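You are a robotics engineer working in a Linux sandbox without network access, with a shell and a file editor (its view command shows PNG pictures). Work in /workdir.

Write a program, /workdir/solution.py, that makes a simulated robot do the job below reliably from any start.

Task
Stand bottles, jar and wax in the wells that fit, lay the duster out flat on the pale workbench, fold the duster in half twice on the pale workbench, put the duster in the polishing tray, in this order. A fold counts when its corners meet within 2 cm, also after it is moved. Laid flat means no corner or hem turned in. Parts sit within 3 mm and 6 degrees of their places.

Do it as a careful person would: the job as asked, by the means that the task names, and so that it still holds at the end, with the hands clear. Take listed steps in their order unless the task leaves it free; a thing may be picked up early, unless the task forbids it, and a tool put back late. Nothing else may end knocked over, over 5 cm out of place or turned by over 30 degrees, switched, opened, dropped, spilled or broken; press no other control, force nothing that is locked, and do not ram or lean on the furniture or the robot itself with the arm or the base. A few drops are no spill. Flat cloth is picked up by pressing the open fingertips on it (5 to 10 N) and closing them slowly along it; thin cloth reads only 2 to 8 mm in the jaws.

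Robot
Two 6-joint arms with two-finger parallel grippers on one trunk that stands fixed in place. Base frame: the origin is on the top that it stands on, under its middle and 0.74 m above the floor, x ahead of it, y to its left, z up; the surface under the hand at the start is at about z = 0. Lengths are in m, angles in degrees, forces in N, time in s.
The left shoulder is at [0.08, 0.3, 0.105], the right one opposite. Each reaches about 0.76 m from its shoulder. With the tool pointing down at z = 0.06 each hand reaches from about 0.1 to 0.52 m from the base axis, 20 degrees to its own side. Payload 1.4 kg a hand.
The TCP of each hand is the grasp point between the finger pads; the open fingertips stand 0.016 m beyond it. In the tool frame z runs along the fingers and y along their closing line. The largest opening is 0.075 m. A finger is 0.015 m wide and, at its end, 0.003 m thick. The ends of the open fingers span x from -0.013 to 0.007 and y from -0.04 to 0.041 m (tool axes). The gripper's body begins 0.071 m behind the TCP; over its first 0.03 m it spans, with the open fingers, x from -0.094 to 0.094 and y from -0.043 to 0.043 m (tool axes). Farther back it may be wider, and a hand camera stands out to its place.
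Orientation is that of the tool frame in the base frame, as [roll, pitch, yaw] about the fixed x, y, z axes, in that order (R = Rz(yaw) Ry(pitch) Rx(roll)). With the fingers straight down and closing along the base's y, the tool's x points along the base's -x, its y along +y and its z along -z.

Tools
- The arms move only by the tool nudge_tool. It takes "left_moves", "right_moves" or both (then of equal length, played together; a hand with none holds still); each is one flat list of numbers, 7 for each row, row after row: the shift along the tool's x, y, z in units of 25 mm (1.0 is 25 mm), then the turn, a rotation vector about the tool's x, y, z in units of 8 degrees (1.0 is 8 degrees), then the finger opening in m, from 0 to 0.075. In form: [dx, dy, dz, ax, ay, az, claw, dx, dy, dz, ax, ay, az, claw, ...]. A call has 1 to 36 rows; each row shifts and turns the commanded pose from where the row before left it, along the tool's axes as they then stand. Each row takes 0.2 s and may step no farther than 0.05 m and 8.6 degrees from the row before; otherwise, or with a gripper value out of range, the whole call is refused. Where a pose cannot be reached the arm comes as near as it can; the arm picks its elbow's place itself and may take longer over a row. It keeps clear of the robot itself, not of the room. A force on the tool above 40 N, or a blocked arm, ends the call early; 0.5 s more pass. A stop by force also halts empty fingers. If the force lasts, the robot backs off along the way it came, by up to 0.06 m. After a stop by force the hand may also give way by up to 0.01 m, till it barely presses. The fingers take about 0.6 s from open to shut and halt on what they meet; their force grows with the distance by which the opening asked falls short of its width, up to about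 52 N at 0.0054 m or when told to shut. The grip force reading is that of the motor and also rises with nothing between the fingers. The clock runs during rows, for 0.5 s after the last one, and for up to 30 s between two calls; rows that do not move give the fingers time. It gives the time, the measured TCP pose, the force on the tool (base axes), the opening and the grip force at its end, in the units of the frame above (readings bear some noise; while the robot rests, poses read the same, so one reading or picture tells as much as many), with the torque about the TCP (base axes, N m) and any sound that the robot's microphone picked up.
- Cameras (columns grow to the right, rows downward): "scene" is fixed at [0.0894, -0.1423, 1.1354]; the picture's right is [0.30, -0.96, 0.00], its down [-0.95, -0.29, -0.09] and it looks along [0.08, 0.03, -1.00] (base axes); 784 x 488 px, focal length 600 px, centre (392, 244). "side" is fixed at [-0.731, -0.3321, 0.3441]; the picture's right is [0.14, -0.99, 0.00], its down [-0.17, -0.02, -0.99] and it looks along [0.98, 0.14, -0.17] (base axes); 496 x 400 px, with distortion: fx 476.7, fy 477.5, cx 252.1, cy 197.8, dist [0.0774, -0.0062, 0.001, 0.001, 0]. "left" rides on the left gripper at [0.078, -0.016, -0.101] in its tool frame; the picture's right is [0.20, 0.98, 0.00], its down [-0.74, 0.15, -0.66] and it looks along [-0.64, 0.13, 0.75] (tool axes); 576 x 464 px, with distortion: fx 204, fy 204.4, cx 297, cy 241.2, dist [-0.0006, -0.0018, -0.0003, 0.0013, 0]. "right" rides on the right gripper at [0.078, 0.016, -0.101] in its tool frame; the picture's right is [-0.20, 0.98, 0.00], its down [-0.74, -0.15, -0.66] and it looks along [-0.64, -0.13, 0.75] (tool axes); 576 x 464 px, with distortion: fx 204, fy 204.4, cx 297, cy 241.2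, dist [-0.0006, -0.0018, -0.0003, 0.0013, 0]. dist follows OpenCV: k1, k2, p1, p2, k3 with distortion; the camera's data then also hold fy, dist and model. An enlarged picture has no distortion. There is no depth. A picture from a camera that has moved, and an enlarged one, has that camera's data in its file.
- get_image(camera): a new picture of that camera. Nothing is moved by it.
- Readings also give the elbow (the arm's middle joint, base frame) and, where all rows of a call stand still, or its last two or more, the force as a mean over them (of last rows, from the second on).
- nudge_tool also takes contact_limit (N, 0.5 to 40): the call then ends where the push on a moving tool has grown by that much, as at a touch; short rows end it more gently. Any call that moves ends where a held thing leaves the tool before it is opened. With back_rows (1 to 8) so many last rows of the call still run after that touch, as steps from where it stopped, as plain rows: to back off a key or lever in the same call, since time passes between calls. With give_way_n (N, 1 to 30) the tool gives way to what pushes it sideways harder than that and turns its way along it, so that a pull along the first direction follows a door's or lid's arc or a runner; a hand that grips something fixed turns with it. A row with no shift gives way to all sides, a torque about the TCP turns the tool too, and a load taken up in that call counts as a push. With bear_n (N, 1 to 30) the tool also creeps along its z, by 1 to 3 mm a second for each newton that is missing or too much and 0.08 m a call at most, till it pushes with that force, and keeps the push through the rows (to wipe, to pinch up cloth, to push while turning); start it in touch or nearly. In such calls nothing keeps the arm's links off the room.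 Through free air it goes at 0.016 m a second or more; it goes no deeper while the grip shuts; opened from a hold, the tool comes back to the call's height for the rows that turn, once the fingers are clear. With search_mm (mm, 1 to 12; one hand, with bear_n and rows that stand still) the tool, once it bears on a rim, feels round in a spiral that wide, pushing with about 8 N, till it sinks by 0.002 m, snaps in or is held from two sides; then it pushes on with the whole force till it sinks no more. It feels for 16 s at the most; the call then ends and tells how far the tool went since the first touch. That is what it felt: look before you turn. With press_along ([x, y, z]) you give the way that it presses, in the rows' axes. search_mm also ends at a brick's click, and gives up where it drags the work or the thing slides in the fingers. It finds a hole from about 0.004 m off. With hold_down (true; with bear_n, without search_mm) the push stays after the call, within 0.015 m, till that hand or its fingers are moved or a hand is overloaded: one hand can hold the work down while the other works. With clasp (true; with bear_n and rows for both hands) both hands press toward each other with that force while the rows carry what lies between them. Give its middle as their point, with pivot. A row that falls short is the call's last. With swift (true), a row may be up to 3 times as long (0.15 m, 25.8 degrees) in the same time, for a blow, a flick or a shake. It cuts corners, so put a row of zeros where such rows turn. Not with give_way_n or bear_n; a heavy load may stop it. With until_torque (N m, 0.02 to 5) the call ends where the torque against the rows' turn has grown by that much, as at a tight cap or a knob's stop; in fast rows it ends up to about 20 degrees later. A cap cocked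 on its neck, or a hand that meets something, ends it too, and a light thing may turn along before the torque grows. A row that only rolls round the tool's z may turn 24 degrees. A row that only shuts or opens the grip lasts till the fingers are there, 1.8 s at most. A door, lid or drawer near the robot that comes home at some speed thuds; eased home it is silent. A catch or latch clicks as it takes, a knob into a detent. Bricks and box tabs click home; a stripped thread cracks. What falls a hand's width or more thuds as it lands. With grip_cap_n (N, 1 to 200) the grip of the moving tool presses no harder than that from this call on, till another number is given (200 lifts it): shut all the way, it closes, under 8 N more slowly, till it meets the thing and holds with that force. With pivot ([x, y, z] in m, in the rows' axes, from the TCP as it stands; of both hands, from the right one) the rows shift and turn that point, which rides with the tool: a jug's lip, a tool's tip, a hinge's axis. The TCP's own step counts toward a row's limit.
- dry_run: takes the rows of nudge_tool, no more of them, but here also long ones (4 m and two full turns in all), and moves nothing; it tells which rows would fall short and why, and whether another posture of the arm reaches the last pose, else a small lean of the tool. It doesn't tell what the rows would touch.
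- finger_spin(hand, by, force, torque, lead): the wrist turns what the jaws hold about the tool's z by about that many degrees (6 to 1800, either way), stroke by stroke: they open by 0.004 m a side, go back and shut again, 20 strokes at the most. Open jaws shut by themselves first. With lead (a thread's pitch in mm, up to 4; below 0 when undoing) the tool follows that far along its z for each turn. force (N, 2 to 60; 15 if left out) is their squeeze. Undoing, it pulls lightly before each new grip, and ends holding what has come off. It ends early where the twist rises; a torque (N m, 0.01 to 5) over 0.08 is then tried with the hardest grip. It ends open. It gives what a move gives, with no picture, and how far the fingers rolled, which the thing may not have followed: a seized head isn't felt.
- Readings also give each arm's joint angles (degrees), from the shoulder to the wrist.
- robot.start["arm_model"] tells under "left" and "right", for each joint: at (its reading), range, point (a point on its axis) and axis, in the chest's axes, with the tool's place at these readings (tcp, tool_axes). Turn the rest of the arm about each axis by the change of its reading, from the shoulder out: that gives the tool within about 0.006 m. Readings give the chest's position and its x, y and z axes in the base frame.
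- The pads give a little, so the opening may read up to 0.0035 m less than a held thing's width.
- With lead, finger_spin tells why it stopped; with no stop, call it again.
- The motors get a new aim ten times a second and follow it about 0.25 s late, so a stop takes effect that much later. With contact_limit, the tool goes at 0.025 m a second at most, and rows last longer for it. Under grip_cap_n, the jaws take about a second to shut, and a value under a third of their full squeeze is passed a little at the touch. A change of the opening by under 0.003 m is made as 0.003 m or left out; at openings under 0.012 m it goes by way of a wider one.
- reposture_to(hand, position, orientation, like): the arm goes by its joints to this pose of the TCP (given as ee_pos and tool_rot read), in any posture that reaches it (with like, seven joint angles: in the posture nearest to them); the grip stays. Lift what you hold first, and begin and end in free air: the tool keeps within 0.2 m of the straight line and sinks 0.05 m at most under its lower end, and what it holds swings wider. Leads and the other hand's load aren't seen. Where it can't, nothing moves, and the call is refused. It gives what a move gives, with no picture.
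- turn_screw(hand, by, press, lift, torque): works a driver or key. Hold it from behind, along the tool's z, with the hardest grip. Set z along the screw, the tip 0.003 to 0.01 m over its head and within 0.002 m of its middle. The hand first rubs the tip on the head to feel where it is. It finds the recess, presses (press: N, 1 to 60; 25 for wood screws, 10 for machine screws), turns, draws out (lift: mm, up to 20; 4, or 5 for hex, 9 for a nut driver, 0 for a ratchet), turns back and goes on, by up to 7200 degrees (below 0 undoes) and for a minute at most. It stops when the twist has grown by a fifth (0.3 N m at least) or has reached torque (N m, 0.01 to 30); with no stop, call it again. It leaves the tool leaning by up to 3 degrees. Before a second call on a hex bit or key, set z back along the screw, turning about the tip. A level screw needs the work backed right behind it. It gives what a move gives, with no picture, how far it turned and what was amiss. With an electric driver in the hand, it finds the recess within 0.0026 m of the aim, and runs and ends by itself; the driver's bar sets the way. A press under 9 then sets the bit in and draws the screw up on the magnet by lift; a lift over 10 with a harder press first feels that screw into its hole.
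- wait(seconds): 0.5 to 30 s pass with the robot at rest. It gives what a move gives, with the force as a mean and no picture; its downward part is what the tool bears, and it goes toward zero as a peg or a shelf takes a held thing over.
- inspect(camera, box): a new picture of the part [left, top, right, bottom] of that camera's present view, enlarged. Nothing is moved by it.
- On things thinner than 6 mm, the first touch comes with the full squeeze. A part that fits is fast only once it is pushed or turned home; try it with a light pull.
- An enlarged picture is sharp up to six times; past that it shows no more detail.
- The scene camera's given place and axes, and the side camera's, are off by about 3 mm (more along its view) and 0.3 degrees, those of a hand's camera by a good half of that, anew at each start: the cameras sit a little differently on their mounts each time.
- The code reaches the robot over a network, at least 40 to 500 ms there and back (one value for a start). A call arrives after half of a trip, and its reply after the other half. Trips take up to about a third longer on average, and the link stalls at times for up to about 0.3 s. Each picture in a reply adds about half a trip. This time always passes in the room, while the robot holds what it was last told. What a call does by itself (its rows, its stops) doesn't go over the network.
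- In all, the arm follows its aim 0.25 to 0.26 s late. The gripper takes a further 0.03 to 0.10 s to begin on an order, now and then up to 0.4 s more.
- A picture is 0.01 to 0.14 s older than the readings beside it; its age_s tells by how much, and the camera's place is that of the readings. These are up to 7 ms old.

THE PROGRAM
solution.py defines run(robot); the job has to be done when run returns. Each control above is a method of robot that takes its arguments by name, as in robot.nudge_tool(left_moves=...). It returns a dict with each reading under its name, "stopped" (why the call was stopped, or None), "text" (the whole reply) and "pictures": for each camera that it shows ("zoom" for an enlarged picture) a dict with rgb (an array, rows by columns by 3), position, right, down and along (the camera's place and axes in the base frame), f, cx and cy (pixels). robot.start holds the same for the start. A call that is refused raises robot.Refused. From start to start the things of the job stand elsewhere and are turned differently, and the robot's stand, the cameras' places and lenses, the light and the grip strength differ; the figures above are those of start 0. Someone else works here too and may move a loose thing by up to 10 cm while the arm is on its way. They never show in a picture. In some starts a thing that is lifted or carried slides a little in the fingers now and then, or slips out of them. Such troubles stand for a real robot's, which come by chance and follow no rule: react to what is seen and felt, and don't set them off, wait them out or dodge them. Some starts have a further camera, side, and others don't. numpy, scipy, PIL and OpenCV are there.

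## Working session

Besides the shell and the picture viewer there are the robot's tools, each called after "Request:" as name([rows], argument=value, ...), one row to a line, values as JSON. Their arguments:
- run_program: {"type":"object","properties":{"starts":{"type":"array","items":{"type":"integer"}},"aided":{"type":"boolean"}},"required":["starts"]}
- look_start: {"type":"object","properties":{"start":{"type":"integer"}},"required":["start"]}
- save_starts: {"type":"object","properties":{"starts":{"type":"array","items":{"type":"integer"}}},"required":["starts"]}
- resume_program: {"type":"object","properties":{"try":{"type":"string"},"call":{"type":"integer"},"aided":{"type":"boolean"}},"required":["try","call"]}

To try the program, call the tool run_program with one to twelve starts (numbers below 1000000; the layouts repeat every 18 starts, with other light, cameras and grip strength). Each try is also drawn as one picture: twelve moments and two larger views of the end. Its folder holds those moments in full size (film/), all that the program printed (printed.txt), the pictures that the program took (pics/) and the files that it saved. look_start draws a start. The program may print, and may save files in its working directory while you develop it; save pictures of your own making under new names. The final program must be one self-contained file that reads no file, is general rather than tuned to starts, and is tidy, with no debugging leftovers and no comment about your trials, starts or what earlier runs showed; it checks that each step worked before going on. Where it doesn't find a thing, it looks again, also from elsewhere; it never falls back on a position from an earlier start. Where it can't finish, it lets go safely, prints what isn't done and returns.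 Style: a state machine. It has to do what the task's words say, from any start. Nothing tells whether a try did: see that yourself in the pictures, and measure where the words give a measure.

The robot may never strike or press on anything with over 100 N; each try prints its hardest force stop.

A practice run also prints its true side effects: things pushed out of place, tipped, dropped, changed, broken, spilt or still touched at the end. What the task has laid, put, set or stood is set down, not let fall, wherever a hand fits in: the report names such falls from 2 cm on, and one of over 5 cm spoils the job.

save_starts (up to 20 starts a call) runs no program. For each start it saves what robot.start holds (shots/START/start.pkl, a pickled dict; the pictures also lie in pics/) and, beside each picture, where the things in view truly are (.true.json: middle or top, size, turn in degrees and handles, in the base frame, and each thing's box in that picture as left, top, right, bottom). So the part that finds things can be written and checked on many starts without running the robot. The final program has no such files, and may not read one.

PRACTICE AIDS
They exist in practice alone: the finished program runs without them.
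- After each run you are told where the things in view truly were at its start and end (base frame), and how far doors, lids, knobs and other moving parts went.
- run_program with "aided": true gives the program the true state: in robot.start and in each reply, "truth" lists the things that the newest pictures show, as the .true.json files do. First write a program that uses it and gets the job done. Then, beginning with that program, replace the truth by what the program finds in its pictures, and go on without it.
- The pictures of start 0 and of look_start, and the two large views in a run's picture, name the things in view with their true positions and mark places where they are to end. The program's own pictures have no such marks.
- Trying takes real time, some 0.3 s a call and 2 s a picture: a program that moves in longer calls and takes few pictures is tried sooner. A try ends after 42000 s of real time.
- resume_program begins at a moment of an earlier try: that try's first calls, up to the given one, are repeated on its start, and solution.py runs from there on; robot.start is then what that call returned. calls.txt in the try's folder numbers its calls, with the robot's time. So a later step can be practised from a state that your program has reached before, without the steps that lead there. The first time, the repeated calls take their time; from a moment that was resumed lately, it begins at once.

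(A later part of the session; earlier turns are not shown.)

```bash
cd /workdir; ls; wc -l parts/*.py; cat dev/w.py
```

```text
dev
parts
parts_old10
parts_old11
parts_old12
parts_old13
parts_old14
parts_old15
parts_old16
parts_old17
parts_old18
parts_old19
parts_old20
parts_old21
parts_old7
parts_old8
parts_old9
pics
runs
shots
solution.py
start0
view
   162 parts/10_base.py
   275 parts/20_arm.py
   336 parts/30_tray.py
   248 parts/40_room.py
   123 parts/50_slide.py
   176 parts/55_wells.py
   213 parts/60_cloth.py
   206 parts/70_hands.py
   233 parts/80_spread.py
   438 parts/85_fold.py
   184 parts/90_job.py
  2594 total
"""dev wrapper round the real program: logs, overlays, checkpoints"""
from h import *
import core
from core import *
import traceback
class G: redo=0; rec=None; job=None; t0=time.time(); stop=None; minutes=1e9
def log(*a):
    with open('log.txt','a') as f: print(G.rec.n if G.rec else '',*a,file=f)
def mm(a): return str(np.rint(1000*np.asarray(a,float)).astype(int).tolist()).replace(' ','')
def corners():
    d=G.rec.truth.get('duster',{}); return np.array(d.get('own_corners',np.zeros((4,3))))
def gaps():
    C=corners(); return [int(1000*dist(C[i],C[j])) for i,j in itertools.combinations(range(4),2)]
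class QuietRec(Rec):
    def __getattr__(s,name):
        if name.startswith('__'): raise AttributeError(name)
        def call(**k):
            rep=getattr(s.r,name)(**k); s.n+=1; s.note(rep); s.last=rep
            if s.save and name in('get_image','inspect'):
                c=list(rep['pictures'].values())[0]; f=f"v{s.n:04d}_{k['camera']}{'z' if name=='inspect' else ''}"
                cv2.imwrite(f+'.png',c['rgb'][...,::-1])
                json.dump({**{a:(b.tolist() if hasattr(b,'tolist') else b) for a,b in c.items() if a!='rgb'},'truth':rep.get('truth'),'r':s.readings},open(f+'.json','w'))
            if name in('nudge_tool','wait'):
                odd=[l for l in rep['text'].split('\n') if l.strip() and not l.startswith(('clock','left_','right_','chest','left joints','right joints','stops so far'))]
                odd=[l for l in odd if 'hardest press' not in l]
                if odd: log('   !',' | '.join(odd)[:260])
                s.readings={a:b for a,b in rep.items() if a.startswith(('left','right'))}
            return rep
        return call
def wrap_fn(owner,name,after=None,before=None):
    f=getattr(owner,name)
    def g(*a,**k):
        if before: before(*a,**k)
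        r=f(*a,**k)
        if after: after(r,*a,**k)
        return r
    g.__name__=name; setattr(owner,name,g)
def overlay(o,*a,**k):
    d=G.rec.truth.get('duster',{}); g=o.grid; im=o.rgb[::-1,::-1,::-1].copy()
    def uv(q): i=g.index(q); return (int(g.shape[1]-1-i[1]),int(g.shape[0]-1-i[0]))
    for k,q in enumerate(d.get('own_corners',[])): cv2.circle(im,uv(q),3,(255,0,0),1); cv2.putText(im,str(k),uv(q),0,0.5,(255,0,0),1)
    for t in o.tips(): cv2.line(im,uv(t.place),uv(t.place+0.02*toward(t.inward)),(0,0,255),1)
    try: s=Sheet(o); fit=f'{mm(s.lengths)} stray {1000*s.stray:.0f} {mm([g for _,g in s.points()])} whole {int(s.shown==1)}'
    except Exception as e: fit=repr(e)
    G.last=(f'o{G.rec.n:04d}.png',im,uv); cv2.imwrite(G.last[0],im)
    log('see',mm(corners()),d.get('lies_open'),'top',d.get('top_z'),'share %.2f'%o.share,fit,gaps())
def note_take(H,P,*a,**k):
    C=corners(); log('take',*['HEM']*bool(P[0].step),[(p.arm.name[0],mm(p.spot),int(p.yaw),p.lean,'c%d:%d'%(np.linalg.norm(C[:,:2]-p.spot,axis=1).argmin(),1000*np.linalg.norm(C[:,:2]-p.spot,axis=1).min())) for p in P])
    if hasattr(G,'last'):
        f,im,uv=G.last
        for p in P:
            a,b=(uv(p.spot+k*p.width/2*toward(p.yaw+90)) for k in(1,-1)); cv2.line(im,a,b,(0,150,0) if p.arm.side>0 else (150,0,150),2)
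        cv2.imwrite(f,im)
def install():
    wrap_fn(core,'see_duster',overlay)
    wrap_fn(Hands,'take',lambda r,H,P,*a,**k:log('  widths',[p.arm.reading('width') for p in P]),note_take)
    wrap_fn(Spreader,'lay_outward',before=lambda s,p:log('  outward span %.3f turn %d'%(p.span,p.turn)))
    wrap_fn(Spreader,'lay_inward',before=lambda s,p,*g:log('  inward',*g,'span %.3f turn %d'%(p.span,p.turn)))
    wrap_fn(Errand,'run',before=lambda e:log('errand',e.thing.name,e.arm.name,e.lean,np.round(e.yaws),len(e.stops)))
    wrap_fn(Errand,'insert',lambda r,e:log('  insert',r,mm(e.arm.pose()[0]-e.pose(e.room.tray.well(e.thing),0)[0]),e.arm.reading('width')))
    wrap_fn(Container,'fit_top',lambda r,t,cam,l,top:log('  top',mm(r[0]-top[:2]),'%.2f'%r[1]) if cam['position'][2]<0.5 else 0)
    wrap_fn(core,'find_containers',lambda r,room:log('wells',[mm((t.foot-room.tray.well(t))[:2]) for t in room.tray.containers],mm(room.tray.middle),'%.0f'%room.tray.yaw))
    wrap_fn(core,'slide_tray',lambda r,room,g,*a:log('slid',mm(room.tray.middle),'%.0f'%room.tray.yaw,'front %.3f'%room.front))
    def peek(tag):
        def f(r,F,*a,**k):
            rig=F.rig; at=np.mean([a.tip() for a in rig.arms if a.tip()[2]<0.25 and (a.holding or a is F.far)] or [F.far.tip()],0)
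            pts=np.array([vec(at[:2]+[a*.13,b*.13],z) for a in(-1,1) for b in(-1,1) for z in(0,at[2]+0.03)])
            if 'side' in G.rec.start['pictures']: rig.close_up('side',G.rec.start['pictures']['side'],pts)
            else: rig.close_up('scene',rig.scene,pts)
            log(' ',tag,[a.reading('width') for a in rig.arms],[mm(a.tip()) for a in rig.arms],mm(corners()),gaps())
        return f
    wrap_fn(Folder,'grip_hem',peek('hem'))
    def mark(F,tag):
        if tag in('before','in','traced','shut'):
            F.far.hold(); G.rec.inspect(camera=F.far.name,box=[180,110,420,290]); C=corners(); k=np.argsort(np.linalg.norm(C-F.far.tip(),axis=1))[:2]
            log('   ',tag,[float(a.reading('width')) for a in F.rig.arms],mm(F.far.tip()),mm(C),'tool',mm((C[k]-F.far.tip())@F.far.pose()[1]),'d',mm(dist(*C[k])),max(gaps()))
            if tag in('before','shut') and 'side' in G.rec.start['pictures']: F.rig.close_up('side',G.rec.start['pictures']['side'],np.array([vec(F.far.tip()[:2]+[a*.06,F.side*b],z) for a in(-1,1) for b in(-.03,.15) for z in(0,.06)]))
        else: peek(tag)(0,F)
    Folder.mark=mark
    wrap_fn(End,'tunnel',lambda r,e,cam:log('  tunnel',mm(r[0]),'corner',mm(r[1]),'h',mm(r[2]),'outer',mm(e.outer),mm(corners())))
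    wrap_fn(Folder,'lying_corner',lambda r,F,e,*a:log('  lying',r[2] is not None,mm(r[0]),'%.1f'%r[1],'expected',mm(e),mm(corners())))
    wrap_fn(Folder,'release',peek('released'),lambda F,*a:peek('laid')(0,F))
    wrap_fn(Hands,'push',before=lambda H,P:log('push',[(mm(p.spot),mm(p.drift[:2]),p.yaw,p.lean) for p in P]))
    wrap_fn(Spreader,'wipe',before=lambda s,p:log('wipe',p.arm.name[0],mm(p.spot),mm(p.end),int(p.yaw),p.lean))
    wrap_fn(Hands,'undo',before=lambda H,P:log('  undo',[float(p.arm.reading('width')) for p in P]))
    wrap_fn(Hands,'clamp',before=lambda H,P,l:log('  stroked',[float(p.arm.reading('width')) for p in P],[mm(p.arm.tip()) for p in P]))
    wrap_fn(Spreader,'toss',before=lambda *a:log('toss'))
    for name in STATES:
        def make(name,f=getattr(Job,name)):
            def g(job):
                G.job=job; rec=job.rig.robot; job.rig.robot=None
                pickle.dump((job,name,rec.n,rec.truth),open(f'ck{rec.n:04d}.pkl','wb')); job.rig.robot=rec
                log('==',name,'t=%.0f wall %.0f cpu %.0f'%(rec.clock,time.time()-G.t0,time.process_time()))
                if name==G.stop or time.time()-G.t0>60*G.minutes and name in('spread_duster','park_tray','fetch_duster','stand_containers'): return 'done'
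                if name=='return_tray' and time.time()-G.t0<60*G.redo:
                    t=job.tray; o=see_duster(job.room,t.outline().min(0)[:2],t.outline().max(0)[:2],level=FLOOR+0.004); log('redo'); return 'fetch_duster'
                try: return f(job)
                except Exception as e:
                    log('  XX',repr(e),'<',' < '.join(fr.name for fr in traceback.extract_tb(e.__traceback__)[::-1] if fr.name!='g')); raise
            g.__name__=name; return g
        setattr(Job,name,make(name))
def fresh(robot,stop=None,minutes=1e9,redo=0,**limits):
    G.minutes=minutes; G.redo=redo
    for k,v in limits.items(): STATES[k]=(v,STATES[k][1])
    G.rec=QuietRec(robot); G.stop=stop; install(); core.run(G.rec); log('end')
def load_job(robot,run,n):
    job,name,n,tr=pickle.load(open(f'/workdir/runs/{run}/ck{n:04d}.pkl','rb')); G.rec=job.rig.robot=QuietRec(robot,n); G.rec.truth=tr; G.job=job
    return job,name
def go(job,state,stop=None,**limits):
    """the program's own loop from a state on"""
    G.stop=stop; entered=dict.fromkeys(STATES,0)
    while state!='done':
        entered[state]+=1
        if entered[state]>limits.get(state,STATES[state][0]): log('limit',state); break
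        try: state=getattr(job,state)()
        except (Setback,G.rec.r.Refused) as t: job.let_go()
    log('end')
```

```bash
cd /workdir; cat parts/90_job.py; cat parts/85_fold.py
```

```text
# ------------------------------------------------------------ the state machine

class Job:
    """The states of the job; each does one step, checks what it finds, and names the state that follows."""

    def __init__(self, robot):
        self.rig, self.tray = Rig(robot), Tray(make_containers())
        self.room = Room(self.rig, self.tray)
        self.hands = Hands(self.room)
        self.spreader = self.folder = self.home = None
        self.attempts = 0

    def look(self, aside=0.0, enough=1.0):
        ys = sorted((y + aside) * self.room.open_side for y in (-0.17, 0.37))
        return see_duster(self.room, (0.1, ys[0]), (min(self.room.front, 0.56), ys[1]), enough=enough)

    def survey(self):
        rig, room, tray = self.rig, self.room, self.tray
        scene = rig.picture("scene")
        room.survey(scene)
        guesses = tray.search(scene, range(0, 360, 3))
        closer = rig.close_up("scene", scene, patch(guesses[0][1] - 0.22, guesses[0][1] + 0.22))
        if tray.find(closer, guesses) < 0.3:
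            room.clear_view(patch((0.1, -0.25), (0.55, 0.25)))
            raise Setback("the tray is not to be seen")
        tray.find_containers(scene)
        find_containers(room)
        self.home = vec(tray.middle, tray.yaw)
        return "calibrate"

    def calibrate(self):
        for arm in self.rig.arms:
            if not arm.calibrated:
                find_tray(self.room)
                if not calibrate(self.room, arm):
                    return "survey"
        return "stand_containers"

    def stand_containers(self):
        find_containers(self.room)
        if all(map(self.tray.seated, self.tray.containers)):
            return "park_tray"
        errand = next_errand(self.room)
        if errand:
            errand.run()
        else:
            slide_tray(self.room, vec(0.28, 0, self.tray.yaw + 20 * (dist(self.tray.middle, (0.28, 0)) < 0.02)))
        return "stand_containers"

    def park_tray(self):
        room, tray = self.room, self.tray
        if not room.open_side:
            room.open_side = 1 if search_duster(room).middle[1] > 0 else -1
            self.spreader, self.folder = Spreader(self.hands), Folder(self.hands)
        find_tray(room)
        slide_tray(room, vec(0.28, -0.295 * room.open_side, tray.yaw + wrap(90 - tray.yaw, 180)))
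        return "fetch_duster"

    def fetch_duster(self):
        rim = search_duster(self.room).rim
        if abs(rim[:, 1].mean() - self.spreader.centre_y) > 0.17:
            self.spreader.toss(see_duster(self.room, rim.min(0) - 0.02, rim.max(0) + 0.02, level=0.015))
        return "spread_duster"

    def spread_duster(self):
        outline = self.look()
        if abs(outline.rim[:, 1].mean() - self.spreader.centre_y) > 0.22:
            return "fetch_duster"
        if is_flat(outline, self.spreader.ripples):
            return "fold_once"
        self.spreader.step(outline)
        return "spread_duster"

    def fold_once(self):
        outline = self.look()
        if not is_flat(outline, self.spreader.ripples + 0.002):
            return "spread_duster"
        self.folder.fold_sheet(outline)
        self.spreader.folded = True
        return "check_strip"

    def check_strip(self):
        outline = self.look()
        if not is_strip(outline):
            return "spread_duster"
        self.attempts = 0
        self.folder.align_strip(outline)
        return "fold_again"

    def fold_again(self):
        outline = self.look(0.06, 0.8)
        self.attempts += 1
        if self.attempts > 6 or not is_strip(outline, 0.012):
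            return "spread_duster"
        if self.folder.align_strip(outline):
            return "fold_again"
        self.folder.fold_strip(outline)
        return "press_fold"

    def press_fold(self):
        outline = self.look()
        if not is_packet(outline):
            return "spread_duster"
        self.folder.press_fold(outline)
        self.attempts = 0
        return "stow_duster"

    def stow_duster(self):
        outline = self.look()
        self.attempts += 1
        if self.tray.gap(outline.middle[None]).min() == 0:
            return "check_tray"
        if self.attempts > 6 or not is_packet(outline) or not corners_meet(outline, self.room.open_side):
            return "spread_duster"
        if self.folder.align_packet(outline):
            return "stow_duster"
        self.folder.draw_into_tray(outline)
        return "check_tray"

    def packet_in_tray(self):
        """The duster's outline if it lies as a packet on the tray's floor, or None."""
        tray = self.tray
        find_containers(self.room)
        outline = see_duster(self.room, tray.outline().min(0)[:2], tray.outline().max(0)[:2], level=FLOOR + 0.004)
        tray.cloth = tray.to_local(np.column_stack([outline.rim, 0 * outline.rim[:, 0]]))[:, :2]
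        return outline if is_packet(outline) and (abs(tray.cloth) < TRAY_INNER + 0.002).all() else None

    def check_tray(self):
        outline = self.packet_in_tray()
        return "return_tray" if outline and corners_meet(outline, self.room.open_side, True) else "park_tray"

    def return_tray(self):
        room, tray = self.room, self.tray
        if not self.packet_in_tray():
            return "park_tray"
        if dist(tray.middle, self.home[:2]) > 0.02 or abs(wrap(tray.yaw - self.home[2])) > 6:
            slide_tray(room, self.home, 0.015)
            return "return_tray"
        return "done" if all(map(tray.seated, tray.containers)) else "stand_containers"

    def let_go(self):
        """Bring what the hands hold down to the bench, open them, and raise them."""
        rig, held = self.rig, self.hands.holders()
        if held and max(arm.tip()[2] for arm in held) > 0.05:
            middle = np.mean([arm.tip()[:2] for arm in held], 0)
            way = np.clip(middle, (0.2, -0.1), (0.33, 0.1)) - middle
            with contextlib.suppress(Setback):
                self.hands.carry(held, [[vec(arm.tip()[:2] + way, 0.04, *arm.attitude) for arm in held]])
            with contextlib.suppress(Setback):
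                rig.rise(held, 0.04 - min(arm.tip()[2] for arm in held), contact_limit=15)
        low = [arm for arm in rig.arms if arm in held or arm.tip()[2] < 0.04]
        if low:
            with contextlib.suppress(Setback):
                self.hands.let_go(low)


# For each state: how often it may be entered, and what is not done if the job ends there.
STATES = {"survey": (6, "nothing is done"),
          "calibrate": (8, "nothing is done"),
          "stand_containers": (20, "the containers are not all in their wells"),
          "park_tray": (10, "the duster is not laid flat, folded or put away"),
          "fetch_duster": (24, "the duster is not laid flat, folded or put away"),
          "spread_duster": (90, "the duster is not laid flat, folded or put away"),
          "fold_once": (16, "the duster is not folded or put away"),
          "check_strip": (24, "the duster is not folded twice or put away"),
          "fold_again": (48, "the duster is not folded twice or put away"),
          "press_fold": (16, "the duster is not in the tray"),
          "stow_duster": (40, "the duster is not in the tray"),
          "check_tray": (10, "the duster does not lie folded in the tray"),
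          "return_tray": (14, "the tray is not back in its place")}


def run(robot):
    job, state, entered = Job(robot), "survey", dict.fromkeys(STATES, 0)
    while state != "done":
        entered[state] += 1
        if entered[state] > STATES[state][0]:
            print("Not finished:", STATES[state][1])
            return
        try:
            state = getattr(job, state)()
        except (Setback, robot.Refused) as trouble:
            print(f"{state}: {trouble}")
            job.let_go()
# ------------------------------------------- folding the duster and putting it away

HALF, TWO_LAYERS = SIDE / 2, 0.0015
STRIP_X, STRIP_END, FOLD_EDGE_Y = 0.215, (0.345, 0.08), 0.05
SCOOP_TILT, BITE_TILT, SCOOP_WIDTH, SCOOP_DEPTH, HEM_INSET = 69, 60, 0.04, 0.021, 0.013
RIDGE_LEAN, RIDGE_PACE, SCOOP_INSET, JAMMED = 44, 0.0033, 0.006, 0.005
FOLD_DEPTH, WIPING = 0.028, 0.019
ROLLING, STEADY, DRAWING, FREE, FIXED = (3, 4, 14), (2, 6, 4), (2, 6, 10), (10, 10, 10), (0.01, 0.01, 0.01)


def is_flat(outline, ripples):
    sheet = Sheet(outline)
    return (sheet.shown == 1 and outline.share > 0.93 - ripples and sheet.side_gap < 0.01 + ripples / 4
            and sheet.fits(SIDE, SIDE, 0.02 + ripples, 0.012, 0.012 + ripples)
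            and all(gap < EAR + ripples / 4 for _, gap in sheet.points()))


def is_strip(outline, rumpled=0.0):
    sheet = Sheet(outline)
    return sheet.shown > 0.7 and sheet.fits(SIDE, HALF, 0.014 + rumpled, 0.007 + rumpled / 4, 0.01 + rumpled / 2)


def is_packet(outline):
    size = Sheet(outline).size
    return outline.share > 0.215 and size.min() > HALF - 0.02 and size.max() < HALF + 0.022


def corners_meet(outline, side, creased=False):
    """Whether the red cross on a packet puts the top layer's corner on the open corner.

    Unless the packet may be creased, a furrow from the fold's far corner tells of a layer that was left behind.
    """
    sheet = Sheet(outline)
    k = np.argmax(sheet.corners @ (1, side))
    corner, hems = sheet.corners[k], []
    for u, v in itertools.permutations([unit(sheet.corners[k - j] - corner) for j in (1, 3)]):
        line, clearness = outline.check_line(corner + HALF / 2 * u + 0.028 * v, corner + HALF / 2 * u + 0.11 * v, 0.026)
        if clearness < 0.035:
            return False
        hems.append(line - (HALF / 2 - 0.001) * u)
    bend = sheet.corners[np.argmax(sheet.corners @ (1, -side))] - sheet.middle
    smooth = creased or outline.crease(sheet.middle + 0.7 * bend, sheet.middle + 0.1 * bend) < 0.085
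    return smooth and dist(crossing(*hems), corner) < 0.0125


class End:
    """The side of the folded duster that lies toward the tray: its corners, and the ways along it and into the cloth."""

    def __init__(self, outline, side, corners=None):
        corners = Sheet(outline).corners if corners is None else np.array(corners)
        self.inner, self.outer = sorted(corners[np.argsort(side * corners[:, 1])[:2]], key=lambda corner: corner[0])
        self.outline, self.along = outline, unit(self.outer - self.inner)
        self.yaw = heading(self.along)
        self.inward = side * toward(self.yaw + 90)

    def wall(self):
        """Points of the upright plane through the end, near the outer corner: by their inset, then by their height."""
        feet = self.outer - np.arange(-0.012, 0.1, 0.0005)[:, None] * self.along
        return np.dstack(np.broadcast_arrays(feet[:, :1], feet[:, 1:], np.arange(-0.028, 0.04, 0.0005)))

    def tunnel(self, cam):
        """What a hand picture shows of a tunnel near the outer corner: the place of its mouth, that corner, and its height."""
        wall = self.wall()
        heights, yellow = wall[0, :, 2], tints(sample(cam["rgb"], project(cam, wall)), 1.0)[2]
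        wood, weave = np.median(yellow[:10]), np.median(yellow[-80:, -30:])
        cloth = ndimage.binary_opening(yellow - np.minimum.accumulate(yellow, 1) > (weave - wood) / 4, np.ones((3, 1)))
        span = np.flatnonzero(cloth[:, heights < 0.03].any(1) & (yellow > (weave + wood) / 2).any(1))
        if len(span) < 100:
            return self.outer, self.outer, 0.0
        edge = ndimage.uniform_filter1d(ndimage.median_filter(heights[cloth[span].argmax(1)], 7), 11)
        sides = np.array([np.minimum.accumulate(edge), np.minimum.accumulate(edge[::-1])[::-1]])
        clear = edge - sides.max(0)
        k = int(np.median(np.flatnonzero(clear >= 0.6 * clear.max())))
        level, places = sides[:, k].min(), wall[span[[k, 0]], 0, :2]
        return *(places + (level - 0.001) * (places - cam["position"][:2]) / (cam["position"][2] - level)), clear.max()

    def floor(self, tip):
        """Points of the bench below a raised corner and before it: by their inset, then by their way back."""
        insets, back = np.meshgrid(np.arange(0, 0.05, 0.0005), np.arange(0.008, 0.06, 0.0005), indexing="ij")
        return vec(tip[:2], 0.002) - insets[..., None] * vec(self.along, 0) - back[..., None] * vec(self.inward, 0)

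    def layer_left(self, cam, tip):
        """Whether a hand picture shows cloth on the bench below the raised corner."""
        yellow = tints(sample(cam["rgb"], project(cam, self.floor(tip))), 1.0)[2]
        return (yellow[:32, :20] > np.percentile(yellow[:, -20:], 85) + 0.08).mean() > 0.3


class Wish:
    """Where a hand's fingertips are to be, and the tool axes liked there.

    Give tells how readily the hand turns away from these: about the vertical, the closing line and the tool's x.
    """

    def __init__(self, arm, place, R, width=0.0, give=ROLLING):
        self.arm, self.place, self.R, self.width, self.give = arm, place, R, width, np.array(give, float)

    def pitched(self, angle):
        """The turns that swing the fingertips outward by about that angle."""
        turn = self.R.T @ vec(toward(self.arm.bearing(self.place) - 90), 0) * angle
        return vec(0, turn[1], turn[0]) / self.give * (self.give > 1)

    def pose(self, turns):
        a, b, c = turns * self.give
        R = rot_z(a) @ self.R @ rot_y(b) @ rot_x(c)
        return self.place - R @ FINGERTIP, R


def grant(room, stations):
    """For each station's wishes, the nearest poses that the arms can take side by side."""
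    def lacks(wishes, turns):
        parts, balls = [], []
        for wish, own in zip(wishes, turns.reshape(-1, 3)):
            q = wish.arm.joints_for(*wish.pose(own))
            gap = room.clearance(wish.arm, q, wish.width, touching=True, others=False)
            parts += [6 - np.minimum(q - JOINT_LOW, JOINT_HIGH - q), 7 - 1000 * gap]
            balls.append(wish.arm.spheres(q, wish.width))
        return np.maximum(vec(*parts, 32 - 1000 * ball_gap(*balls) if len(balls) == 2 else 0), 0)

    def best(wishes, firsts):
        fits = [least_squares(lambda x: vec(x - 5, 3 * lacks(wishes, x - 5)), first + 5, max_nfev=60, xtol=1e-4, ftol=1e-3)
                for first in firsts]
        return min(fits, key=lambda fit: fit.cost).x - 5

    course, turns, random = [], None, np.random.default_rng(0)
    for wishes in stations:
        if turns is not None:
            turns = best(wishes, [turns])
        if turns is None or lacks(wishes, turns).max() > 1:
            turns = best(wishes, [vec(*(wish.pitched(angle) for wish in wishes)) + random.normal(0, 1, 3 * len(wishes))
                                  for angle in range(0, 81, 8)])
        if lacks(wishes, turns).max() > 3:
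            raise Setback(f"the hands cannot get to {np.round(wishes[0].place, 2)}")
        course.append([wish.pose(own) for wish, own in zip(wishes, turns.reshape(-1, 3))])
    return course


class Folder:
    """Folds the duster by lifting it along the line of the fold and laying it down, and draws it into the tray."""
< truncated lines 323-375 >
...s stand up in a ridge, and hold that, leaning away from the end."""
        inset, depth, width = next(self.ridges)
        spot = end.outline.edge_from(end.outer + depth * end.inward, -end.along) - (inset + OPEN / 2) * end.along
        pinches = [Pinch(self.near, spot, end.yaw - 90 * self.side, lean, OPEN, -OPEN / 2 * end.along) for lean in np.linspace(0, RIDGE_LEAN, 9)]
        self.hands.come_down(pinches[:1])
        self.hands.stroke(pinches[:1], closing(OPEN, width, RIDGE_PACE, 2), 8)
        self.pin([(pinch, width) for pinch in pinches])
        return pinches[-1]

    def pin(self, steps):
        """Keep bearing on the cloth while a hand goes through these pinches and openings, and afterwards."""
        (pinches, widths), arm = zip(*steps, *steps[-1:] * 2), steps[0][0].arm
        (p, R), rock = arm.aimed(), 0.004 * np.sin(np.radians([pinch.lean for pinch in pinches]))
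        heights = (p + R @ FINGERTIP)[2] + rock - rock[0]
        path = [arm.joints_for(*pinch.pose(z, 1 - width / OPEN)) for pinch, z, width in zip(pinches, heights, widths)]
        arm.play(path, widths, bear_n=6, press_along=downward(pinches), hold_down=True)
        arm.holding = True

    def smooth_ridge(self, pinch):
        self.pin([(pinch, width) for width in np.linspace(pinch.arm.width, OPEN, 8)])

    def unpin(self, pinch):
        pinch.arm.follow([pinch.pose(z) for z in (0.03, 0.08)], step=0.015)
        pinch.arm.holding = False

    def spatula(self, end, place, depth, z, width=SCOOP_WIDTH, tilt=SCOOP_TILT):
        """The tilted pose whose lower fingertip lies at a height, so deep in the cloth from a place on its end."""
        R = upright(end.yaw) @ rot_x(-tilt * self.side)
        return vec(place + depth * end.inward, z) + np.sign(R[2, 1]) * R[:, 1] * width / 2 - R @ FINGERTIP, R

    def face(self, end, place):
        self.room.travel(self.far, self.far.joints_for(*self.spatula(end, place, -0.035, 0.03, tilt=BITE_TILT)), SCOOP_WIDTH)

    def stoop(self, end, place):
        """Bring the tilted hand's lower fingertip down to the bench, just short of the cloth."""
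        low = self.spatula(end, place, -0.014, 0.0035)
        self.far.follow([self.spatula(end, place, -0.02, 0.014, tilt=BITE_TILT), low], step=0.012)
        self.far.settle(*low)

    def find_tunnel(self, end, ridge):
        """The mouth of the tunnel under a ridge and the corner beside it; a low ridge is pinched up higher first."""
        for steps in ((), (1, 1, 2, 2), (1, 1, 2, 2)):
            if steps:
                self.pin([(ridge, self.near.width - step * RIDGE_PACE) for step in steps])
            mouth, corner, height = end.tunnel(hand_close_up(self.rig, self.far, end.wall().reshape(-1, 3)))
            if height > 0.0085:
                break
        if height < 0.007:
            self.smooth_ridge(ridge)
            self.unpin(ridge)
            raise Setback("the corner's two layers did not stand up")
        return mouth, corner

    def scoop(self, end):
        """Slip a finger under a ridge, smooth that again, slide the finger out to the open corner, and take both layers there."""
        arm, ridge = self.far, self.raise_ridge(end)
        self.face(end, end.outer + 0.01 * end.along)
        mouth, corner = self.find_tunnel(end, ridge)
        self.stoop(end, mouth)
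        arm.follow([self.spatula(end, mouth, 0.012, 0.0035)], step=0.006)
        self.smooth_ridge(ridge)
        place = corner + ((end.outer - corner) @ end.along - SCOOP_INSET - 0.006) * end.along
        arm.follow([self.spatula(end, place, SCOOP_DEPTH, 0.005)], step=0.004)
        self.mark("in")
        self.bite(end, place, SCOOP_DEPTH)
        self.unpin(ridge)
        arm.follow([self.spatula(end, place, SCOOP_DEPTH, 0.043, 0, BITE_TILT)], step=0.01, grip_cap_n=200)
        arm.holding = True
        self.mark("shut")
        tip = arm.tip()
        if arm.reading("width") <= TWO_LAYERS or end.layer_left(hand_close_up(self.rig, arm, end.floor(tip).reshape(-1, 3)), tip):
            self.put_back(end, place, SCOOP_DEPTH)
            raise Setback("the fingers did not get both layers")

    def bite(self, end, place, depth):
        """Close the tilted hand on its lower finger."""
        arm, widths = self.far, vec(np.arange(SCOOP_WIDTH - 0.005, 0.0125, -0.005), 0, 0, 0)
        tilts = np.interp(widths, (0.01, SCOOP_WIDTH), (BITE_TILT, SCOOP_TILT))
        arm.play([arm.joints_for(*self.spatula(end, place, depth, 0.006 + 0.17 * (SCOOP_WIDTH - width), width, tilt))
                  for width, tilt in zip(widths, tilts)], widths)
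        arm.hold(rows=2, grip_cap_n=40)

    def put_back(self, end, place, depth):
        """Lay down what the tilted hand holds, and draw its finger out."""
        arm = self.far
        arm.follow([self.spatula(end, place, depth, 0.008, 0, BITE_TILT)], step=0.01)
        arm.follow([self.spatula(end, place, depth, 0.005, 0.02, BITE_TILT)] * 3, width=0.02)
        arm.follow([self.spatula(end, place, *at, 0.02, BITE_TILT) for at in ((-0.02, 0.005), (-0.03, 0.05))], step=0.01)
        arm.holding = False

    def mark(self, tag):
        pass

    def release(self, arms, course):
        """Open the fingers a little while moving on, so that they wipe the held edge flat."""
        paths = lines(arms, course, 0.006, 7.5)
        self.rig.play(arms, paths, np.minimum(0.013 + 0.01 * np.arange(len(paths[0])), WIPING))
        for arm in arms:
            arm.holding = False

    def holding_end(self, grips, stations):
        """The poses of both hands for stations of the held end of the strip.

        A grip is how far from the open corner a hand holds the cloth, along the end and into the strip. A station
        is the place of that corner, the end's heading, the slope down which the cloth runs, the opening, and the hands' rolls.
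        """
        def wish(arm, corner, yaw, slope, width, rolls):
            inset, depth = grips[arm]
            run = vec(np.cos(np.radians(slope)) * self.side * toward(yaw + 90), -np.sin(np.radians(slope)))
            return Wish(arm, corner - vec(inset * toward(yaw), 0) + depth * run, upright(yaw) @ rot_x(self.side * rolls[arm is self.far]),
                        width, STEADY if arm is self.far else ROLLING)

        return grant(self.room, [[wish(arm, *station) for arm in self.rig.arms] for station in stations])

    def closed_corner(self, end):
        """The closed corner of the strip's end as it now lies, and the outline that shows it."""
        low, high = end.inner - [0.1, 0.13], end.inner + [0.08, 0.13]
        for view in (lambda: hand_picture(self.rig, self.near), lambda: self.rig.close_up("scene", self.rig.scene, patch(low, high))):
            outline = outline_in(self.room, view(), low, high)
            for tip in outline.tips() if outline else ():
                if dist(tip.place, end.inner) < 0.05 and abs(wrap(tip.inward - end.yaw - 45 * self.side)) < 25:
                    return tip.place, outline
        raise Setback("the strip's closed corner is not to be seen")

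    def lying_end(self, expected, breadth):
        """The open corner and the heading of the strip's lying end, fitted to the edges that the arms leave in view."""
        cam = self.rig.close_up("scene", self.rig.scene, patch(expected - [0.24, 0.1], expected + [0.07, 0.1]))
        yellow = yellower_than_wood(cam["rgb"], self.room.arm_mask(cam) == 0)
        kinds = cv2.GaussianBlur(np.dstack([yellow > 0.23, (yellow < 0.17) & (yellow > -0.1)]).astype(np.float32), (0, 0), 1.5)
        insets, runs = np.meshgrid(np.arange(-0.06, 0.25, 0.001), np.arange(-0.11, 0.035, 0.001), indexing="ij")
        count, fits = int(breadth / 0.001), []
        for yaw in np.arange(-16.0, 17):
            places = expected - insets[..., None] * toward(yaw) + self.side * runs[..., None] * toward(yaw + 90)
            cloth, wood = np.moveaxis(sample(kinds, project(cam, np.dstack([places, 0 * runs + 0.003]))), -1, 0)
            outer, inner, end = (np.roll(cloth, 2 * way, axis) * np.roll(wood, -2 * way, axis) for axis, way in ((0, -1), (0, 1), (1, 1)))
            sides, end = (outer[:120] + inner[count:count + 120]).cumsum(1), end.cumsum(0)
            score = (sides[:, 70:] - sides[:, :-70]) + (end[count:count + 120] - end[:120])[:, 70:]
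            score -= 300 * abs(runs[:120, 70:])
            i, j = np.unravel_index(score.argmax(), score.shape)
            fits.append((score.max(), places[i, j + 70], yaw))
        score, corner, yaw = max(fits, key=lambda fit: fit[0])
        return (corner, yaw) if score > 25 else (expected, 0.0)

    def take_end(self, end):
        """Take the strip's end by both corners; gives that end as it then lies, and where on it the hands hold."""
        breadth = min(dist(end.inner, end.outer), HALF)
        self.scoop(end)
        self.come_over(self.hem_pinch(end, end.inner + HEM_INSET * end.along))
        inner, outline = self.closed_corner(end)
        depth = SCOOP_DEPTH + 0.002
        end = End(outline, self.side, [inner, self.far.tip()[:2] + SCOOP_INSET * end.along - depth * end.inward])
        hem = self.hem_pinch(end, inner + HEM_INSET * end.along)
        self.grip_hem(hem)
        if self.near.reading("width") > JAMMED:
            self.hands.undo([hem])
            raise Setback("the hem rolled up in the fingers")
        return end, {self.far: (SCOOP_INSET, depth), self.near: (breadth - HEM_INSET, HEM_DEPTH)}

    def fold_strip(self, outline):
        """The second fold: draw one end of the strip up toward the tray, and lay it back on the other end."""
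        hands, arms, side = self.hands, self.rig.arms, self.side
        end, grips = self.take_end(End(outline, side))
        (x, y), top = end.outer, -0.19 * side
        lift = self.holding_end(grips, [(vec(x, y + (top - y) * share, z), end.yaw * (1 - share), slope, 0, rolls) for share, z, slope, rolls in (
            (0.02, 0.04, 15, (0, -55)), (0.2, 0.08, 30, (10, -45)), (0.5, 0.13, 40, (20, -35)), (0.8, 0.165, 50, (30, -20)), (1, 0.18, 55, (40, -10)))])
        hands.run(arms, lines(arms, lift + lift[-1:] * 2, 0.015, 7.5))
        self.mark("raised")
        corner, yaw = self.lying_end(vec(x, top + 0.26 * side), Sheet(outline).lengths.min())
        ahead = side * toward(yaw + 90)
        lay = [(0.004 - z, z, 90, 0) for z in (0.176, 0.135, 0.095, 0.058)] + [(-0.008, 0.027, 150, 0), (0, 0.012, 180, 0)]
        leave = [(run, z, 180, WIPING) for run, z in ((0.011, 0.012), (0.045, 0.01), (0.06, 0.055))]
        course = self.holding_end(grips, [(vec(corner + run * ahead, z), yaw, slope, width, (45, 0)) for run, z, slope, width in lay + leave])
        hands.run(arms, lines(arms, course[:-3], 0.011, 7.5))
        self.release(arms, course[-3:])

    def align(self, outline, anchor, goal, yaw, lead, tolerance):
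        """Slide the folded duster under one hand until it lies square with a point of it at a goal; tells whether it had to.

        The hand presses up to a lead ahead of the middle, so that it draws the cloth more than it pushes it, and it
        goes a little too far, as the cloth lags.
        """
        skew = End(outline, self.side).yaw
        if (abs(vec(abs(goal - anchor).max(), skew)) < tolerance).all():
            return False
        spot = outline.middle + [0, np.clip(0.4 * (goal - anchor)[1], -lead, lead)]
        way = 1.1 * (goal + rot_z(-skew)[:2, :2] @ (spot - anchor) - spot)
        pinch = next(self.hands.pinches(self.near, spot, yaw + skew, OPEN, way, -skew - np.clip(skew / 2, -4, 4)), None)
        if pinch is None:
            raise Setback("the folded duster is out of reach")
        self.hands.push([pinch], 8)
        return True

    def press_fold(self, outline):
        """Flatten the packet's bulging fold, which lets its top half reach farther."""
        fold = End(outline, self.side)
        spot = fold.outer - (0.018 + OPEN / 2) * fold.along + 0.017 * fold.inward
        pinch = next(self.hands.pinches(self.near, spot, fold.yaw - 90 * self.side, OPEN), None)
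        if pinch:
            self.hands.push([pinch], 12)

    def align_strip(self, outline):
        """Bring the strip's end to where both hands can get at it."""
        goal = vec(STRIP_END) * [1, self.side]
        return self.align(outline, End(outline, self.side).outer, goal, -90 * self.side, 0.07, (0.025, 10))

    def align_packet(self, outline):
        """Bring the packet's fold beside the tray's free floor."""
        goal = vec(self.room.tray.to_base(vec(FREE_FLOOR, 0))[0], FOLD_EDGE_Y * self.side)
        return self.align(outline, Sheet(outline).ends(vec(0, self.side))[0], goal, 0, 0.0, (0.018, 7))

    def take_fold(self, fold, middle):
        """Stand the packet's fold up by its closed corner, let it fall on the other hand's finger, and take it by its faces."""
        near, far = self.near, self.far
        hem = self.hem_pinch(fold, fold.inner + 0.018 * fold.along)
        up, *leave = grant(self.room, [[Wish(near, vec(hem.end - back * fold.along - out * fold.inward, z), attitude(fold.yaw, 21), WIPING, STEADY)]
                                       for back, out, z in ((0, 0, 0.027), (0.03, 0.02, 0.027), (0.06, 0.01, 0.06), (0.05, -0.04, 0.1))])
        self.come_over(hem)
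        self.grip_hem(hem)
        self.hands.run([near], lines([near], [up], 0.01, 7.5))
        self.face(fold, middle)
        self.stoop(fold, middle)
        far.follow([self.spatula(fold, middle, FOLD_DEPTH, 0.005)], step=0.008)
        self.mark("in")
        self.release([near], leave)
        self.bite(fold, middle, FOLD_DEPTH)
        far.hold(grip_cap_n=200)
        far.holding = True
        self.mark("shut")
        if far.reading("width") <= TWO_LAYERS:
            self.put_back(fold, middle, FOLD_DEPTH)
            raise Setback("the fingers did not get the fold")

    def draw_into_tray(self, outline):
        """Take the packet by its fold, draw it over the rim, and lay it on the tray's floor."""
        arm, side, fold = self.far, self.side, End(outline, self.side)
        middle = outline.edge_from((fold.inner + fold.outer) / 2 + 0.01 * fold.along, fold.inward)
        x, y = self.room.tray.to_base(vec(FREE_FLOOR, 0))[:2] * [1, side] + [0.01, 0]
        draw = [(0.2, 0.065, -45), (0.12, 0.075, -38), (0.03, 0.07, -22), (-0.022, 0.05, -10), (-0.045, 0.03, -5), (-0.052, 0.02, -5)]
        leave = [(-0.06, 0.045, -5), (-0.062, 0.09, -5)]
        first = Wish(arm, vec(middle + 0.02 * fold.inward, 0.045), upright(fold.yaw) @ rot_x(-55 * side), 0, DRAWING)
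        course = grant(self.room, [[first]] + [[Wish(arm, vec(x, (y + run) * side, z), upright(0) @ rot_x(roll * side), 0.035, DRAWING)]
                                               for run, z, roll in draw + leave])
        self.take_fold(fold, middle)
        self.hands.run([arm], lines([arm], course[:-2], 0.015, 7.5))
        self.mark("drawn")
        arm.hold(0.035, 3)
        arm.holding = False
        self.rig.follow([arm], course[-2:], step=0.015)
```

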